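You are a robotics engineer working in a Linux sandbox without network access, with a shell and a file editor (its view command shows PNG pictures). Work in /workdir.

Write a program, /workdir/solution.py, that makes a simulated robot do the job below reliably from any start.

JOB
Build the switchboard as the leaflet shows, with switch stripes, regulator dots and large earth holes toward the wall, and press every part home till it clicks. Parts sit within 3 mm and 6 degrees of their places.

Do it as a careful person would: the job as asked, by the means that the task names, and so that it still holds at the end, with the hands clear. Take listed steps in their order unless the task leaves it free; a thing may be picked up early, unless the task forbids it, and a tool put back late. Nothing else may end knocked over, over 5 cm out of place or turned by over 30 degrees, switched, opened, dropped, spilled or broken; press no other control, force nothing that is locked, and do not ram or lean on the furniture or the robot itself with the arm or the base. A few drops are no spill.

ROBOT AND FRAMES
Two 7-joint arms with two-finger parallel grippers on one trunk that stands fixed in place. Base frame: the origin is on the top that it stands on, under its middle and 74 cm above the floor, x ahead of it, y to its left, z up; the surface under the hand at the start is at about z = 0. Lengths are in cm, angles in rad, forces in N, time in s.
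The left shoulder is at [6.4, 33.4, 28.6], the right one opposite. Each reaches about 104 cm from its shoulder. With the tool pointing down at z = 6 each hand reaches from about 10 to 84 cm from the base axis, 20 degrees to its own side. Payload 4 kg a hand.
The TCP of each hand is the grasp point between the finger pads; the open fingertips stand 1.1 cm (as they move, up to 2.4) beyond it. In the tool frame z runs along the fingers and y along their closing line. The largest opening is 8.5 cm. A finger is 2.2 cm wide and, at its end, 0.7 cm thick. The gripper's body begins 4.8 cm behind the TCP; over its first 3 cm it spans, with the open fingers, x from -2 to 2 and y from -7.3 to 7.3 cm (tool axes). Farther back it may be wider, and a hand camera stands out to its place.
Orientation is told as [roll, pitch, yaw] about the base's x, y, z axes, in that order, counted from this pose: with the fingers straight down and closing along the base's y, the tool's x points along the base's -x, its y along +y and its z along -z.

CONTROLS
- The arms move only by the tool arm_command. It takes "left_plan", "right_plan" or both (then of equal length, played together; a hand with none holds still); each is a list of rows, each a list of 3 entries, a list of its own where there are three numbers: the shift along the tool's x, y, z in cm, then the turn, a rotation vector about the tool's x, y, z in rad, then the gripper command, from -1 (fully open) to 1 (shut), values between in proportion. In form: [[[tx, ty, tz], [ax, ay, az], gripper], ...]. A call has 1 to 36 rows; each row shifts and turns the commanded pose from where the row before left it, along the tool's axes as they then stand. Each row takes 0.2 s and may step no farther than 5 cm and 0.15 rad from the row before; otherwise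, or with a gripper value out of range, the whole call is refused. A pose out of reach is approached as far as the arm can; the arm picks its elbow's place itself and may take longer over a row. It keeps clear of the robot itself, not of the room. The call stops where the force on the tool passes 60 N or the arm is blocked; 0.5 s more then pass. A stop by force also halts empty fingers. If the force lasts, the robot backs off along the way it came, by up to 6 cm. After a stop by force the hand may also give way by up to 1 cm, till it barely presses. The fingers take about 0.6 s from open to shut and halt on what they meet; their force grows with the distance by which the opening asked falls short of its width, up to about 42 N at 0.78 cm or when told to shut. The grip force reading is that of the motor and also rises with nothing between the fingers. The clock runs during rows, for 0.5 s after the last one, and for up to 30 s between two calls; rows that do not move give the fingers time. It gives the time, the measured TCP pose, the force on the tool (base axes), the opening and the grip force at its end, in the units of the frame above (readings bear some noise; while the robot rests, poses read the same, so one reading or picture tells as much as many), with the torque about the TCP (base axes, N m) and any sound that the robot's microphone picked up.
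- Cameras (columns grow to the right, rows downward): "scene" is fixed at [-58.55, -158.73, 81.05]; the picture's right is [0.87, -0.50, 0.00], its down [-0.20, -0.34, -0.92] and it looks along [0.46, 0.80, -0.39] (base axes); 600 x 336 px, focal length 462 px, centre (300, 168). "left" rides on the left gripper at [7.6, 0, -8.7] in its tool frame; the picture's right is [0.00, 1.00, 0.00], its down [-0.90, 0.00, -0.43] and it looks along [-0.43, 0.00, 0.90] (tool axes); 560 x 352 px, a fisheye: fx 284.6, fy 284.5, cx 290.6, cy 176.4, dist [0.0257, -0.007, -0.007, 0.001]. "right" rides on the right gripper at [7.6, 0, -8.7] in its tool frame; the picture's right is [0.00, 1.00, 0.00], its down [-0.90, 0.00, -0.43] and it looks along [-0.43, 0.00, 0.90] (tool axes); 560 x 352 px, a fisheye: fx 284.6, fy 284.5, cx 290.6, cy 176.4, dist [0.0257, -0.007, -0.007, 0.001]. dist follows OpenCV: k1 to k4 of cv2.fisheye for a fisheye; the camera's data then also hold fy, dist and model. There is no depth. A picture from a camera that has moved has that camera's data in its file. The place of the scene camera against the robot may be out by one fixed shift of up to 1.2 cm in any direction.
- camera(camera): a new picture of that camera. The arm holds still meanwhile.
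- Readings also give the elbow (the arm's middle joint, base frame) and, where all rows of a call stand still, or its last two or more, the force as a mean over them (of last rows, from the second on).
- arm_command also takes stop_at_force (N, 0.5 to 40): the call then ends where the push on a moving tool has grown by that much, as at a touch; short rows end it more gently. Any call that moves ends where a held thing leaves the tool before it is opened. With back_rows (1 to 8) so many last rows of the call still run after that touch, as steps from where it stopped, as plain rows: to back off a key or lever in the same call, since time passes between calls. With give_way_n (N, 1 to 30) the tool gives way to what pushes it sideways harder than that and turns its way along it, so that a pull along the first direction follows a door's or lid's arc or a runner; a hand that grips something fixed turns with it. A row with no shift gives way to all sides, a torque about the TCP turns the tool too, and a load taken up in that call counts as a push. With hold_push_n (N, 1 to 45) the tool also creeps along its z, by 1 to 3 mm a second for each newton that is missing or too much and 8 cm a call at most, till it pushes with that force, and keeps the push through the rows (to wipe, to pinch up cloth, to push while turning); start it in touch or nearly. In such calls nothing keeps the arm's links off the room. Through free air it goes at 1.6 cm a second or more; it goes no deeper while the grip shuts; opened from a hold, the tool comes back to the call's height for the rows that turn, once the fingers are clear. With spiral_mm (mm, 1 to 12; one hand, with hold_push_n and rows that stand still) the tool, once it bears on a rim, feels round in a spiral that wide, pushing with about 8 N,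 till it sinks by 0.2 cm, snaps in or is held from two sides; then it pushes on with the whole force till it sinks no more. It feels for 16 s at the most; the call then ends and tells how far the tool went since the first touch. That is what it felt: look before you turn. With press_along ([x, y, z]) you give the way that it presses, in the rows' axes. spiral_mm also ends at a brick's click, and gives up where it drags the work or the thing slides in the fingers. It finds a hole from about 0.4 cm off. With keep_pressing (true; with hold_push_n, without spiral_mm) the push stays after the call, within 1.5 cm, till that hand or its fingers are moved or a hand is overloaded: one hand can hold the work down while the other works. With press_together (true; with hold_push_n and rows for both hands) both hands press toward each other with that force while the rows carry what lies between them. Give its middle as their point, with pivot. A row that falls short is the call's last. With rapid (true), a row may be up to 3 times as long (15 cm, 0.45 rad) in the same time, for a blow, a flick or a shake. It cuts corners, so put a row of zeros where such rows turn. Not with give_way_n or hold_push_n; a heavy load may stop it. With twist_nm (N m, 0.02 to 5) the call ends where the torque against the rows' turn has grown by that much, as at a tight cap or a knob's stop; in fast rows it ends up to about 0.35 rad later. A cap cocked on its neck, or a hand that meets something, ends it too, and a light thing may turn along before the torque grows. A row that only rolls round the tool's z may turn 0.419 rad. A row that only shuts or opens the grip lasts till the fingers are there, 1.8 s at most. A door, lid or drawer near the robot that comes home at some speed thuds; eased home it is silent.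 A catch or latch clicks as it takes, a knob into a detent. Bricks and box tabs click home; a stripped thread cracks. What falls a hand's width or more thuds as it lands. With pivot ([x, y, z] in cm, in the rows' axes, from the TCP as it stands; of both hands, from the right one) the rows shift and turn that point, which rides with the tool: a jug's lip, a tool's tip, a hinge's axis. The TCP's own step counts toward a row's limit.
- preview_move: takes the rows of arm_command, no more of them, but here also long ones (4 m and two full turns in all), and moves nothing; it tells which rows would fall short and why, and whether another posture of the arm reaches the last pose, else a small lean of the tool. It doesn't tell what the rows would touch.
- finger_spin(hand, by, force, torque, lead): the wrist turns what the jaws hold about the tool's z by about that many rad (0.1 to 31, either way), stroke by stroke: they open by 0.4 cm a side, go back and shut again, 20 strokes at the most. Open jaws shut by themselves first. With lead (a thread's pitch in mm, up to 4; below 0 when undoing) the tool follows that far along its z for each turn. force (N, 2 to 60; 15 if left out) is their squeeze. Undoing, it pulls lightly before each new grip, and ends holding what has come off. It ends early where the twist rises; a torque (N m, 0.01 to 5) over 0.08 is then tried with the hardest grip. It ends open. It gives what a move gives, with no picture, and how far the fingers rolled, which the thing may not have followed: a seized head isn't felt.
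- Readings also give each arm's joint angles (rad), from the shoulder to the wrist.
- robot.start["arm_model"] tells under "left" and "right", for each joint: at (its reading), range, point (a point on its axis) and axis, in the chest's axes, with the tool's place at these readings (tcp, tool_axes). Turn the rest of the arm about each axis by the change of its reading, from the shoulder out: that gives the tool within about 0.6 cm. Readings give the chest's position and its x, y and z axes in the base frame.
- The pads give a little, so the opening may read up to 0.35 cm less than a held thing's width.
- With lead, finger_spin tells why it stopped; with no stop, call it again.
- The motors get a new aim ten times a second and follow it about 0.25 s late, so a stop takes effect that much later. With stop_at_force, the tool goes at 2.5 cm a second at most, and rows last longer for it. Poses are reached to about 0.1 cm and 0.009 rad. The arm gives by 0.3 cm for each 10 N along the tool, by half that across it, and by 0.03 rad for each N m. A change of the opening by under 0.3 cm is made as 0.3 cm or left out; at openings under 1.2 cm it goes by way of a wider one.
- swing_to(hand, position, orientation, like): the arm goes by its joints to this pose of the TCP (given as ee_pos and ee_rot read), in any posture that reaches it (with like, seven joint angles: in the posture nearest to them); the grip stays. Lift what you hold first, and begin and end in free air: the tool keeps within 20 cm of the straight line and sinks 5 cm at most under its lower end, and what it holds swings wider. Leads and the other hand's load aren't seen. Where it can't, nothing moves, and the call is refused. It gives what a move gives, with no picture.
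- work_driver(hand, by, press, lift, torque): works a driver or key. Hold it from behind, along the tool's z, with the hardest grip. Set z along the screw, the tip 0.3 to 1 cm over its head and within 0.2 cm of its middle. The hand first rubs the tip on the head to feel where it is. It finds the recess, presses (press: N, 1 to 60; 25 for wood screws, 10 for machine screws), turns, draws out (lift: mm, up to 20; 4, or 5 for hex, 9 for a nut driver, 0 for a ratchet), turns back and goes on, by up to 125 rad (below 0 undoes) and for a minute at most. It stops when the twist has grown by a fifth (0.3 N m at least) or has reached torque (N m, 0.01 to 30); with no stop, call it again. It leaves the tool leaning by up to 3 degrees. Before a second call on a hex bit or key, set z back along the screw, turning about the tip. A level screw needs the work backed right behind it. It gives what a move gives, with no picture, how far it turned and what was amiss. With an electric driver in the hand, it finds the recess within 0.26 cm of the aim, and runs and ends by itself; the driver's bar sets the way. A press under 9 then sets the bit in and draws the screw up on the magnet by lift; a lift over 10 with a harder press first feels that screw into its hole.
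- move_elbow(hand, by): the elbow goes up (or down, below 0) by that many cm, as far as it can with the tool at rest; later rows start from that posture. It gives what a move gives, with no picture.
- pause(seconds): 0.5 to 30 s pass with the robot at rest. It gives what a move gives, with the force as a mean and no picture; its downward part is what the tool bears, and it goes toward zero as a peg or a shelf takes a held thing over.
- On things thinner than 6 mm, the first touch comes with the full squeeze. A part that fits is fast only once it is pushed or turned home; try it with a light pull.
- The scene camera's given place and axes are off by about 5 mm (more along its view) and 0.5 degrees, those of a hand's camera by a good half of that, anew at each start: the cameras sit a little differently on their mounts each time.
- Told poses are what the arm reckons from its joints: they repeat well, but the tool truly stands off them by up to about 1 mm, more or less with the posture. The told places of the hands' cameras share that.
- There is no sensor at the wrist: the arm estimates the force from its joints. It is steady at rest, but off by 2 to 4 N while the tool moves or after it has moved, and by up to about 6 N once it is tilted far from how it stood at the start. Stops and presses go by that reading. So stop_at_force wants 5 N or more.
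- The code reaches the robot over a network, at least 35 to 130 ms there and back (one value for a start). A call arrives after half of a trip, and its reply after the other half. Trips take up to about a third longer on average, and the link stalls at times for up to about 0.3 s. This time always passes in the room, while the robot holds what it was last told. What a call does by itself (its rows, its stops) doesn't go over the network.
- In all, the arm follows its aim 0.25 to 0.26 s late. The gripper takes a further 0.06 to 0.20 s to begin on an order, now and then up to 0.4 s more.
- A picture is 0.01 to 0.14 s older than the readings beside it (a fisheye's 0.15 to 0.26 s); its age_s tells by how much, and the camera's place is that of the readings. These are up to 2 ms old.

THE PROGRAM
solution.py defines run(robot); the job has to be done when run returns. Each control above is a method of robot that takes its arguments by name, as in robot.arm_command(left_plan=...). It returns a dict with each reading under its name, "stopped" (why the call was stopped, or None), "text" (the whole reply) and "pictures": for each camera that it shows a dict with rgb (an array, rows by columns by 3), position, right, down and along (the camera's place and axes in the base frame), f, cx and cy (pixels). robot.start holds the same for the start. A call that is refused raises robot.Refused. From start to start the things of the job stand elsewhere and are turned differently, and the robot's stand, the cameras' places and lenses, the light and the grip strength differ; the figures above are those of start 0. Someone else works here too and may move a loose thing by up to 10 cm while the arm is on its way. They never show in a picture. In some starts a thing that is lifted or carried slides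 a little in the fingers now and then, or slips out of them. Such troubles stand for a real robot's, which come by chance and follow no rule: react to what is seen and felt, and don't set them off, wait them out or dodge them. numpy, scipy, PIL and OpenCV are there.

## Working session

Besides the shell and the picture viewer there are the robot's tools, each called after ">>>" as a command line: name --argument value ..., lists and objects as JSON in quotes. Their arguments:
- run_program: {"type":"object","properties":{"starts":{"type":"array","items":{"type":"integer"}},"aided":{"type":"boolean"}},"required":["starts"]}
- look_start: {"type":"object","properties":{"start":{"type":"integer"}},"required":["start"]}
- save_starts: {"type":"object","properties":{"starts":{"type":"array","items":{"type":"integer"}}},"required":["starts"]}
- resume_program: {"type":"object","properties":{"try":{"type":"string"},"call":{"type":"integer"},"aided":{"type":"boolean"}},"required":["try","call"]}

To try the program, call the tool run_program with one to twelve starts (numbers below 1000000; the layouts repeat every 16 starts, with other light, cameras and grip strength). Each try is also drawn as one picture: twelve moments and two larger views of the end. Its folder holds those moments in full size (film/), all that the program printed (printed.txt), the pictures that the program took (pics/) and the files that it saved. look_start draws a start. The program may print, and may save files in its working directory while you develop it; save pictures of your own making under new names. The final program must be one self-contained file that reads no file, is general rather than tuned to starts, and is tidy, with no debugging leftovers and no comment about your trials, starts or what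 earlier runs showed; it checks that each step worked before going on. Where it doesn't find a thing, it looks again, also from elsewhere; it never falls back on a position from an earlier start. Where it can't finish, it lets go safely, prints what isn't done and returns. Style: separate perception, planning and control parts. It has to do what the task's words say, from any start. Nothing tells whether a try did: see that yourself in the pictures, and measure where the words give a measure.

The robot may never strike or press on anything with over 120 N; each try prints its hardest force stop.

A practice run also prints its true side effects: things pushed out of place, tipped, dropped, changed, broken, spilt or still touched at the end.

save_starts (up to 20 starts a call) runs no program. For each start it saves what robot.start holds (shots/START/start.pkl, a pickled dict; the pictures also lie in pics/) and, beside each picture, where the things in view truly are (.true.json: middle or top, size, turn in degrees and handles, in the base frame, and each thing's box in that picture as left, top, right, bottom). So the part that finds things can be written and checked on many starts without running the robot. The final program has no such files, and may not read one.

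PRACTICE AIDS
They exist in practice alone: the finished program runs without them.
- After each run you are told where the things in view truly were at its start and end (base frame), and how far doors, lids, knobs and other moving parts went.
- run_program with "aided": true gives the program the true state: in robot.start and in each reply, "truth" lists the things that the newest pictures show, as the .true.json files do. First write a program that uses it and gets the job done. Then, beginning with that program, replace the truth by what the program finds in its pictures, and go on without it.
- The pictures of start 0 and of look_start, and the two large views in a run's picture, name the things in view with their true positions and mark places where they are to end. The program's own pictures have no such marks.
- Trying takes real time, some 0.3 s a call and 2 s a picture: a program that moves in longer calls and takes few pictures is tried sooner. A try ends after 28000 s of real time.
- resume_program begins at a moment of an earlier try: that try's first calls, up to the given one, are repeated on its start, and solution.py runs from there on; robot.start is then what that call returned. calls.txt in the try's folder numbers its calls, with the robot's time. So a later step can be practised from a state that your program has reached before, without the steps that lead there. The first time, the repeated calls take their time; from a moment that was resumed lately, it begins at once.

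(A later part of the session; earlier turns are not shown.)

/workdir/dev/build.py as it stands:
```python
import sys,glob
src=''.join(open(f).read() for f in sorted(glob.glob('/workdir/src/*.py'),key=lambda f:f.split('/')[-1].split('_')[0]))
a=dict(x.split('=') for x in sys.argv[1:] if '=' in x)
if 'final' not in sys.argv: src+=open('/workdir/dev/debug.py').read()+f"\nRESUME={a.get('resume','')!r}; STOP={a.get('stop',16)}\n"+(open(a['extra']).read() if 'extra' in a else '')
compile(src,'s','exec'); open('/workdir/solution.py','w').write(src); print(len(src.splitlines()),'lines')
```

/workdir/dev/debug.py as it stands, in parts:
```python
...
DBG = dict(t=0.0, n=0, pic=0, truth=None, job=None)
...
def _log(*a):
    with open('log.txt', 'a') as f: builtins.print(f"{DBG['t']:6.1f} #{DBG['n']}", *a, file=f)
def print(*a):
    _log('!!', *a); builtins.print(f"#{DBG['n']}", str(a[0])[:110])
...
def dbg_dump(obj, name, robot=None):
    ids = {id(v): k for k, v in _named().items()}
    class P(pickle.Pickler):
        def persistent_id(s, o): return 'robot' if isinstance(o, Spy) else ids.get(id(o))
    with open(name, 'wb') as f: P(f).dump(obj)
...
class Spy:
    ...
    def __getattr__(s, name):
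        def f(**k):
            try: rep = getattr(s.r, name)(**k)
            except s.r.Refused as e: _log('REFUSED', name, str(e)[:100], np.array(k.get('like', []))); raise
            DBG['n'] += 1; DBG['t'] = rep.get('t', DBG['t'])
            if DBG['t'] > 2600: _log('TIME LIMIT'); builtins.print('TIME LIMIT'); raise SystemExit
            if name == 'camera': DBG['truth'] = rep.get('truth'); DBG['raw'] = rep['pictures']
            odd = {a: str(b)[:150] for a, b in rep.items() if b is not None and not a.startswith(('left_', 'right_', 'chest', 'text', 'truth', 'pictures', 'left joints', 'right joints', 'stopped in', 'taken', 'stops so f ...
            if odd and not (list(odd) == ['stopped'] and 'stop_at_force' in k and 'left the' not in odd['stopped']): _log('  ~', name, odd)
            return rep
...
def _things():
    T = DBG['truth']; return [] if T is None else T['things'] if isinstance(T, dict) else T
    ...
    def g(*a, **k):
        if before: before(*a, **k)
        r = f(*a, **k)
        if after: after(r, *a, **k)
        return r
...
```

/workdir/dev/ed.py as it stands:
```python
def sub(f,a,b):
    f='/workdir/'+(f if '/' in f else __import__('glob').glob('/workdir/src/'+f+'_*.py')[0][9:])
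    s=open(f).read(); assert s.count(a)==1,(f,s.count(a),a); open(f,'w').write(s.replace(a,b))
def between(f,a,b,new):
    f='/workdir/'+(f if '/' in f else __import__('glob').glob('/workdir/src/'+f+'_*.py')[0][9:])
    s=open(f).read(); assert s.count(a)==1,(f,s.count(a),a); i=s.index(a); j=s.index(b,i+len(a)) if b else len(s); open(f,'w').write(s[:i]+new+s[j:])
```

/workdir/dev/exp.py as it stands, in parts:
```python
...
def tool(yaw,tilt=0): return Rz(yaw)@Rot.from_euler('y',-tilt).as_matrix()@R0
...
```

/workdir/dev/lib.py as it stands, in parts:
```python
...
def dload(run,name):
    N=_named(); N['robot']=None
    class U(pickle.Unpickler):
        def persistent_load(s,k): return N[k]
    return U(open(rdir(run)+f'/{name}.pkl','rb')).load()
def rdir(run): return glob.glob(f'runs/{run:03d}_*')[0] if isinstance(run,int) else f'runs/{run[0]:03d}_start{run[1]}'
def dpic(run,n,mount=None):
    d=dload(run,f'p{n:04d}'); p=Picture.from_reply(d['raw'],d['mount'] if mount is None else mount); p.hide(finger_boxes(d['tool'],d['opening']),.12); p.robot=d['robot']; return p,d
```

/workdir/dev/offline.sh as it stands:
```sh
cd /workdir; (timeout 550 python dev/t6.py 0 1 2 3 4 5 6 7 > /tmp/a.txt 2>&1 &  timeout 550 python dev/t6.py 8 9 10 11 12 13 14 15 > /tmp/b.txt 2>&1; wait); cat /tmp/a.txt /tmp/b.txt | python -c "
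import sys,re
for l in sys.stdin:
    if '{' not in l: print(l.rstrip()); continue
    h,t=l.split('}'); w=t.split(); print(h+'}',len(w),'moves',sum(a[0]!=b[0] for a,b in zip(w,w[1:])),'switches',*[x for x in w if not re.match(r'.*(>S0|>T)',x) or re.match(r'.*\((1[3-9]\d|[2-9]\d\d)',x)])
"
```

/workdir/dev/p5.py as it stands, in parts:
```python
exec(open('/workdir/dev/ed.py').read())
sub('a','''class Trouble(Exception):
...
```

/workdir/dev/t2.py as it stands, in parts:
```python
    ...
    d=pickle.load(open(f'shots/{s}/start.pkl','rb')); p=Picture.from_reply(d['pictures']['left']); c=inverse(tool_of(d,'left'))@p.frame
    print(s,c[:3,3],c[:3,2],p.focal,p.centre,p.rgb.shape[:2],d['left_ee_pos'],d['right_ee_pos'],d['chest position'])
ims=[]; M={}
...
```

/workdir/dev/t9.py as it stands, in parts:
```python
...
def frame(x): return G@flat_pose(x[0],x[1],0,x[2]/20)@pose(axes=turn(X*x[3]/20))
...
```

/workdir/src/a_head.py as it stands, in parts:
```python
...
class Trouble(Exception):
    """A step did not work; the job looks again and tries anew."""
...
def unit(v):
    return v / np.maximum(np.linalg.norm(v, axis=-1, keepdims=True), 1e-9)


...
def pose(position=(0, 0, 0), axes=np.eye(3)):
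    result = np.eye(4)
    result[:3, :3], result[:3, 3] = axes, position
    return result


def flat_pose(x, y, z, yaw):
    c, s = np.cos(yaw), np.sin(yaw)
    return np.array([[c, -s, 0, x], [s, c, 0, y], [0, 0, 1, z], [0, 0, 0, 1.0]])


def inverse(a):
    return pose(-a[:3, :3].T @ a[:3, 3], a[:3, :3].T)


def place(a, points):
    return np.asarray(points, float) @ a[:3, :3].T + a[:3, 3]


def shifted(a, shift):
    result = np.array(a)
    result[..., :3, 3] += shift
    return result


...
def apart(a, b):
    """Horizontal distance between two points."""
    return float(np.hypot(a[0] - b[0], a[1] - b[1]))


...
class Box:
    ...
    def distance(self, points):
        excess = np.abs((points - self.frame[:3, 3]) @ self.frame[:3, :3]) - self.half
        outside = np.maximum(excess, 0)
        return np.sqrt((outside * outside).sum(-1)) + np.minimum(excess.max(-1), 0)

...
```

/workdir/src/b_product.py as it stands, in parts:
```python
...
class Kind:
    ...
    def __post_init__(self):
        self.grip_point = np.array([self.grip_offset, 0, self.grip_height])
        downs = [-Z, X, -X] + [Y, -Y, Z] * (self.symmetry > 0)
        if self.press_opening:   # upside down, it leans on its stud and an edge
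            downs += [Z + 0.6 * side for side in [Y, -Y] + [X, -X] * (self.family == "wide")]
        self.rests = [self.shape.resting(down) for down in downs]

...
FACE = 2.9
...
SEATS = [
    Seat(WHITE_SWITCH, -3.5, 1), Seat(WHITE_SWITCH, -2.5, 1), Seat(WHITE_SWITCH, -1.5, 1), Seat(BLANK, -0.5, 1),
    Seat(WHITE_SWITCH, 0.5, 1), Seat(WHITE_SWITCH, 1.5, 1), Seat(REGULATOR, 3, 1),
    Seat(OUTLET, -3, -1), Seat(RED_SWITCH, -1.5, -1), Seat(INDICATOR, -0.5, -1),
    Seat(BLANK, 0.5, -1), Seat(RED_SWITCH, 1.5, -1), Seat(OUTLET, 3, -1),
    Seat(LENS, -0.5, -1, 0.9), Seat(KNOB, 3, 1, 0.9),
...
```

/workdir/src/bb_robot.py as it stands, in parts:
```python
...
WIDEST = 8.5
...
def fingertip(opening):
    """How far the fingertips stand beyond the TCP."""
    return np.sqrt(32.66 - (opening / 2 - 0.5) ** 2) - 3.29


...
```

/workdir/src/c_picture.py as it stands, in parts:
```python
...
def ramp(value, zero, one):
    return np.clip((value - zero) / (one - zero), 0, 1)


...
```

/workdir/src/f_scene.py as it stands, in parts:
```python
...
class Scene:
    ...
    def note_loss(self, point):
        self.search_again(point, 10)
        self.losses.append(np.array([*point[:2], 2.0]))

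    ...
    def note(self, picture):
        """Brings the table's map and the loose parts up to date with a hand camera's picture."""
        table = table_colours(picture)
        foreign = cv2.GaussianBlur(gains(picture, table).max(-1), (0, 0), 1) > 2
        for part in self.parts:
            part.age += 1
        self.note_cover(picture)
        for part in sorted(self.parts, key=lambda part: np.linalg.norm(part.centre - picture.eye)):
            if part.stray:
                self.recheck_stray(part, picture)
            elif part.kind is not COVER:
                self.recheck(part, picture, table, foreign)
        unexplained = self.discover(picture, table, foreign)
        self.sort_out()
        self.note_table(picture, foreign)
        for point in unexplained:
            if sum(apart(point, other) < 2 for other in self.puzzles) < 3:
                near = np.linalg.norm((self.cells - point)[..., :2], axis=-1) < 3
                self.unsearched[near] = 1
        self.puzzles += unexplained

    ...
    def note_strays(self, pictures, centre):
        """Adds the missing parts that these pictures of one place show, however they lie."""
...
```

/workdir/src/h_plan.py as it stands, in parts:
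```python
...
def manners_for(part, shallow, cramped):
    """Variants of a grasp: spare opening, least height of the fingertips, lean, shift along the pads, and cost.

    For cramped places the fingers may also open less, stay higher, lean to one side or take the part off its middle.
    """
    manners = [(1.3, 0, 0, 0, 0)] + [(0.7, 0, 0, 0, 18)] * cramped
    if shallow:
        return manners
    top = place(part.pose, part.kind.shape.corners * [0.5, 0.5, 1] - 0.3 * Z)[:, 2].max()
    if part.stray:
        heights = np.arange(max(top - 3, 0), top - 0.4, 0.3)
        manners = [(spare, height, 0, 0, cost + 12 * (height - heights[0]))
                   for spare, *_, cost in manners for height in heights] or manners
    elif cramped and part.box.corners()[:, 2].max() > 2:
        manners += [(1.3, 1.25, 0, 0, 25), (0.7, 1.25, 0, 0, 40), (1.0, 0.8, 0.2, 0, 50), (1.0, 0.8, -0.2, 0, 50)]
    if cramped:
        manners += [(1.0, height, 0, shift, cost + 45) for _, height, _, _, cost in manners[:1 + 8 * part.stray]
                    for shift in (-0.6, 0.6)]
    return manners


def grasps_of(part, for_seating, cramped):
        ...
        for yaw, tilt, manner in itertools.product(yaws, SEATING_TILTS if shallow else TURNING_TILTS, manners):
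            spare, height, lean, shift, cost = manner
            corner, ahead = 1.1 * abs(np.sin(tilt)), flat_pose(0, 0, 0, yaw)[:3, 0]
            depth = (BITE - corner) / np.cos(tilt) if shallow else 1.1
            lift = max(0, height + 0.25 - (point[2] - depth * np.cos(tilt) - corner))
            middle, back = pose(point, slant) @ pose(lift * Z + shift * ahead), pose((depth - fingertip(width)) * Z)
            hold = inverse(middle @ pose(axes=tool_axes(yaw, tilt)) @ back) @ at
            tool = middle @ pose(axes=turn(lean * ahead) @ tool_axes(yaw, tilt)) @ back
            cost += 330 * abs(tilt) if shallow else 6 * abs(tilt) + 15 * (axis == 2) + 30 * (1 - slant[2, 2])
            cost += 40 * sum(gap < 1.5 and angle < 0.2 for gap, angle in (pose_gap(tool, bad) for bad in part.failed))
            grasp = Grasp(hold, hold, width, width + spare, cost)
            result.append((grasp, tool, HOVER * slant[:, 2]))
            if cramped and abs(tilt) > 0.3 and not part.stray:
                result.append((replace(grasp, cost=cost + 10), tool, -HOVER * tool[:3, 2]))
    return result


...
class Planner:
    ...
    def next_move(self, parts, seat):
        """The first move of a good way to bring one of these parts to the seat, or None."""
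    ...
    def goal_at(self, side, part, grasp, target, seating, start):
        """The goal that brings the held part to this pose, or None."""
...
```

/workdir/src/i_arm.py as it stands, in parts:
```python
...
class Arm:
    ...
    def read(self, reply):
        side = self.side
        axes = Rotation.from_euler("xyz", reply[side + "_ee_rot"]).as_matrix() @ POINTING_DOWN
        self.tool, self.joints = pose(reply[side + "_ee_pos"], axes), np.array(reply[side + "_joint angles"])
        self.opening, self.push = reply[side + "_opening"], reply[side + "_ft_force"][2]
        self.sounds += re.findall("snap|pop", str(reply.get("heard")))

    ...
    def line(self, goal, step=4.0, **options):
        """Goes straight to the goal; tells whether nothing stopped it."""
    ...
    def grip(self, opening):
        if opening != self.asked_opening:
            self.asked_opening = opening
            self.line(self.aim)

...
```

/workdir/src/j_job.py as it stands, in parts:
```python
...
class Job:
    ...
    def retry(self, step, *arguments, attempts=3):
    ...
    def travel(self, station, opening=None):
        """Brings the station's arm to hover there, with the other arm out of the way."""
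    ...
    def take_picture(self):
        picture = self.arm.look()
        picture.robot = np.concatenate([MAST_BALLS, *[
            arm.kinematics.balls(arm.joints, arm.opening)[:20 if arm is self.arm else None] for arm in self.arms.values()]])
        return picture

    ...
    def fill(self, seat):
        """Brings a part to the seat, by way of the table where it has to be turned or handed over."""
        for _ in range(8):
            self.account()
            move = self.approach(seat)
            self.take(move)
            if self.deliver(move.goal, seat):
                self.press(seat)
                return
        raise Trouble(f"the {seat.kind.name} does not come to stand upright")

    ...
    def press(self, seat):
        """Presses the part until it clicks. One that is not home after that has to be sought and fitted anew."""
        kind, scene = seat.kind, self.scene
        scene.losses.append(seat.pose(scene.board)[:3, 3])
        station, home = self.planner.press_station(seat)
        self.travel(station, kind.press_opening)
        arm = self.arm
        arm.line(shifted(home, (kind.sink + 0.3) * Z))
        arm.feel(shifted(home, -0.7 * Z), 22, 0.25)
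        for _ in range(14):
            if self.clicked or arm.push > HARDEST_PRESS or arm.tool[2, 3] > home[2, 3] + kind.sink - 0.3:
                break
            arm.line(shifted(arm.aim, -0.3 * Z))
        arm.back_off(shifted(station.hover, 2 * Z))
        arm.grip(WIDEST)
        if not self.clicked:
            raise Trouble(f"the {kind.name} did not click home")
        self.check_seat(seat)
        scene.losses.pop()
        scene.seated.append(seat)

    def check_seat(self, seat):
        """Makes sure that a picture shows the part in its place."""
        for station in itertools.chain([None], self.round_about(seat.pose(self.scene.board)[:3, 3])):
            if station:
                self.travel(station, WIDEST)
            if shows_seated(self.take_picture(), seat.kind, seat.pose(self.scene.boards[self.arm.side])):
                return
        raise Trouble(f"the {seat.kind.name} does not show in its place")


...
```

```bash
cd /workdir; cat > dev/p6.py <<'E'
exec(open('/workdir/dev/ed.py').read())
sub('j','''                self.press(seat)
                return
''','''                self.scene.losses.append(seat.pose(self.scene.board)[:3, 3])   # until it is known to be home
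                self.retry(self.press, seat, attempts=2)
                self.scene.losses.pop()
                self.scene.seated.append(seat)
                return
''')
sub('j','''        """Presses the part until it clicks. One that is not home after that has to be sought and fitted anew."""
        kind, scene = seat.kind, self.scene
        scene.losses.append(seat.pose(scene.board)[:3, 3])
''','''        """Presses the part with the fingertips until it clicks."""
        kind = seat.kind
''')
sub('j','''        scene.losses.pop()
        scene.seated.append(seat)

    def check_seat''','''
    def check_seat''')
sub('dev/debug.py',"if DBG['t'] > 2600:","if DBG['t'] > DBG.get('limit', 2800):")
E
python dev/p6.py
cat > dev/x_drop.py <<'E'

_insert = Job.insert; DBG['limit'] = 3300; _done = set()
def _drop(job, goal, seat):
    i = SEATS.index(seat); a = job.arm; sc = job.scene
    key = int(abs(a.robot.start['left_ee_pos'][0] * 100)); rng = np.random.default_rng(key * 20 + i)
    if i in _done or rng.random() > (0.25 if i < 13 else 0.5 if i < 15 else 1): return _insert(job, goal, seat)
    _done.add(i); part, grasp = job.load; r = rng.random(); here = place(a.aim @ grasp.hold, part.kind.shape.centre)
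    if i == 15: off = unit((sc.battens.frame[:3, 3] - here) * [1, 1, 0]) * rng.uniform(1, 22) + Z
    elif r < 0.25: off = np.r_[0, 0, -rng.uniform(0, 2)]
    elif r < 0.6: off = np.r_[rng.uniform(-5, 5, 2), 1]
    elif r < 0.8: off = (place(sc.board, [rng.uniform(-9, 9), rng.choice([-10.2, 10.2]), 0] if rng.random() < 0.5 else [rng.choice([-13.3, 13.3]), rng.uniform(-7, 7), 0]) - here) * [1, 1, 0]
    else:
        want = flat_pose(*(sc.battens.frame[:2, 3] + rng.uniform(-7, 7, 2)), 3.5, 0)
        G = [g for y in np.arange(12) * 0.52 if (g := job.planner.goal_at(a.side, part, grasp, want @ flat_pose(0, 0, 0, y), False, a.joints))]
        if not G: return _insert(job, goal, seat)
        job.travel(min(G, key=lambda g: g.cost).station); off = np.r_[0, 0, -3.]
    a.line(shifted(a.aim, off)); job.load = None; a.grip(grasp.width + 0.8)
    a.line(shifted(a.aim, 3 * Z)); a.grip(WIDEST); job.take_picture()
    home = seat.pose(sc.board)
    T = [t for t in _things() if abs(t['size'][0] - (part.kind.shape.high[0] * 2)) < 0.3 and apart(t['centre'], a.tool[:3, 3]) < 20]
    T = [t for t in T if not any(np.linalg.norm(t['centre'] - p.centre) < 0.7 for p in sc.parts) and not any(np.linalg.norm(t['centre'] - place(s.pose(sc.board), s.kind.shape.centre)) < 0.4 for s in sc.seated)]
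    _log('DROP', i, part.kind.name, round(r, 2), [(t['name'][:8], place(inverse(sc.ground), t['centre']).round(1).tolist(), t['tilt']) for t in T])
    sc.note_loss(a.tool[:3, 3]); dbg_dump((job, DBG['n'], i), f"d{DBG['n']:04d}.pkl")
    raise Trouble('dropped')
Job.insert = _drop
E
python dev/build.py extra=dev/x_drop.py; bash dev/offline.sh | cut -c1-150
cat > dev/t23.py <<'E'
exec(open('/workdir/dev/lib.py').read())
CASES={6:523,8:487,11:403,12:606,13:524,14:418,15:498}
for s in [int(a) for a in sys.argv[1:]] or CASES:
    job,n,i=dload((17,s),f'd{CASES[s]:04d}'); sc=job.scene; kind=SEATS[i].kind; sc.losses=[]
    for p in sc.parts: p.stray=False
    P=[dpic((17,s),int(f[-8:-4]))[0] for f in sorted(glob.glob(rdir((17,s))+'/p*.pkl')) if int(f[-8:-4])>n]
    t0=time.time(); sc.note_strays(P,sc.board[:3,3]); part=sc.parts[-1]; t1=time.time(); m=job.planner.next_move([part],SEATS[i])
    print(s,part.kind.name,part.stray,f'{t1-t0:.0f}s {time.time()-t1:.0f}s',m and (m.pick.side,round(m.cost),m.grasp.width,m.grasp.opening,'tip',place(inverse(m.grasp.hold),Z*fingertip(m.grasp.width)),'down',m.pick.tool[:3,2],round(m.goal.target[2,2],1)))
E
python dev/t23.py
```

```text
2599 lines
0 {'plan': 13, 'route': 1, 'swing': 322, 'n': 93} 30 moves 3 switches lwhi-20>T-20(139)
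1 {'plan': 22, 'route': 3, 'swing': 382, 'n': 104} 30 moves 3 switches rwhi-10>T-10(143) lred-28>T58(132)
2 {'plan': 12, 'route': 3, 'swing': 343, 'n': 104} 29 moves 4 switches lout-10>S-10(92)
3 {'plan': 16, 'route': 5, 'swing': 364, 'n': 108} 29 moves 3 switches rwhi58>T58(174) rind-20>T-20(150)
4 {'plan': 10, 'route': 3, 'swing': 316, 'n': 92} 28 moves 2 switches
5 {'plan': 10, 'route': 3, 'swing': 346, 'n': 94} 30 moves 2 switches lred20>T20(196)
6 {'plan': 14, 'route': 4, 'swing': 392, 'n': 109} 32 moves 4 switches
7 {'plan': 16, 'route': 2, 'swing': 371, 'n': 96} 29 moves 4 switches rred20>T20(130)
8 {'plan': 14, 'route': 6, 'swing': 395, 'n': 118} 31 moves 6 switches lred35>T35(154)
9 {'plan': 11, 'route': 5, 'swing': 414, 'n': 115} 28 moves 7 switches lwhi-20>T-20(135) lwhi-35>T51(148)
10 {'plan': 21, 'route': 1, 'swing': 341, 'n': 94} 32 moves 1 switches rwhi0>T0(148) rwhi-10>S-10(74) rreg-10>S-10(79) rreg-10>S-10(71) lcov-10>S-10(1
11 {'plan': 18, 'route': 3, 'swing': 356, 'n': 93} 31 moves 3 switches rred-10>T-10(256) lred-35>T51(175)
12 {'plan': 17, 'route': 6, 'swing': 364, 'n': 96} 30 moves 3 switches
13 {'plan': 15, 'route': 2, 'swing': 324, 'n': 95} 30 moves 1 switches rwhi-28>T58(131)
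14 {'plan': 16, 'route': 2, 'swing': 320, 'n': 91} 29 moves 1 switches rwhi-28>T58(160)
15 {'plan': 10, 'route': 4, 'swing': 369, 'n': 102} 28 moves 3 switches
6 red switch True 5s 4s ('left', 146, 4.5, 5.8, 'tip', array([ 0.1 , -0.  ,  2.46]), 'down', array([-0.  ,  0.02, -1.  ]), np.float64(0.1))
8 outlet True 5s 1s ('right', 78, 4.5, 5.8, 'tip', array([-0.48,  0.  ,  1.48]), 'down', array([ 0., -0., -1.]), np.float64(1.0))
11 white switch True 5s 1s ('right', 62, 4.5, 5.8, 'tip', array([0.28, 0.  , 2.1 ]), 'down', array([ 0.01,  0.01, -1.  ]), np.float64(1.0))
12 red switch True 5s 1s ('right', 95, 2.2, 3.5, 'tip', array([-0.  ,  1.18,  2.27]), 'down', array([-0.13, -0.32, -0.94]), np.float64(1.0))
13 indicator True 6s 1s ('right', 74, 2.2, 3.5, 'tip', array([ 0.  , -0.03,  3.2 ]), 'down', array([ 0.05,  0.2 , -0.98]), np.float64(1.0))
14 outlet True 6s 1s ('right', 66, 4.5, 5.8, 'tip', array([0.14, 0.  , 2.16]), 'down', array([-0.03, -0.03, -1.  ]), np.float64(1.0))
15 red switch True 5s 1s ('right', 84, 4.5, 5.8, 'tip', array([0.01, 0.  , 2.71]), 'down', array([-0.03, -0.03, -1.  ]), np.float64(1.0))
```

```bash
cd /workdir; cat > dev/p7.py <<'E'
exec(open('/workdir/dev/ed.py').read())
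between('h','''    top = place(part.pose, part.kind.shape.corners''','''    elif cramped and part.box''','''    if part.stray:
        heights = np.maximum(place(part.pose, part.kind.grip_point)[2] + np.arange(-1.8, 2, 0.25), 0)
        manners = [(spare, height, 0, 0, cost) for spare, *_, cost in manners for height in np.unique(heights)]
''')
sub('h','''        manners += [(1.0, height, 0, shift, cost + 45) for _, height, _, _, cost in manners[:1 + 8 * part.stray]
                    for shift in (-0.6, 0.6)]
''','''        manners += [(1.0, height, 0, shift, cost + 45) for spare, height, _, _, cost in manners if spare > 1
                    for shift in (-0.6, 0.6)]
''')
sub('h','''            cost += 330 * abs(tilt) if shallow''','''            if part.stray and not shallow:
                bite = -kind.block.distance(place(inverse(hold), fingertip(width) * Z))
                if bite < 0.3:
                    continue
                cost += 70 * ramp(bite, 1.0, 0.3)
            cost += 330 * abs(tilt) if shallow''')
sub('b','''        downs = [-Z, X, -X]''','''        self.block = Box.between(pose(), self.shape.low, np.minimum(self.shape.high, [np.inf, np.inf, FACE]))
        downs = [-Z, X, -X]''')
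E
python dev/p7.py; python dev/t23.py;  python dev/build.py extra=dev/x_drop.py
```

```text
6 red switch True 5s 2s ('right', 113, 4.5, 5.8, 'tip', array([-0.02,  0.  ,  1.95]), 'down', array([ 0.45,  0.14, -0.88]), np.float64(1.0))
8 outlet True 5s 1s ('right', 71, 4.5, 5.8, 'tip', array([-0.23, -0.  ,  1.97]), 'down', array([-0.01,  0.01, -1.  ]), np.float64(1.0))
11 white switch True 5s 1s ('right', 56, 4.5, 5.8, 'tip', array([-0.05, -0.  ,  1.91]), 'down', array([-0.23,  0.25, -0.94]), np.float64(1.0))
12 red switch True 4s 1s ('right', 83, 2.2, 3.5, 'tip', array([0.  , 1.29, 1.93]), 'down', array([-0.25, -0.62, -0.74]), np.float64(1.0))
13 indicator True 5s 1s ('right', 58, 4.5, 5.8, 'tip', array([-0.03,  0.  ,  1.92]), 'down', array([-0.15, -0.15, -0.98]), np.float64(1.0))
14 outlet True 5s 1s ('right', 54, 4.5, 5.8, 'tip', array([0.23, 0.  , 1.97]), 'down', array([-0.02, -0.02, -1.  ]), np.float64(1.0))
15 red switch True 4s 3s ('right', 123, 2.2, 3.5, 'tip', array([-0.  ,  0.  ,  2.42]), 'down', array([-0.01,  0.01, -1.  ]), np.float64(1.0))
2603 lines
```

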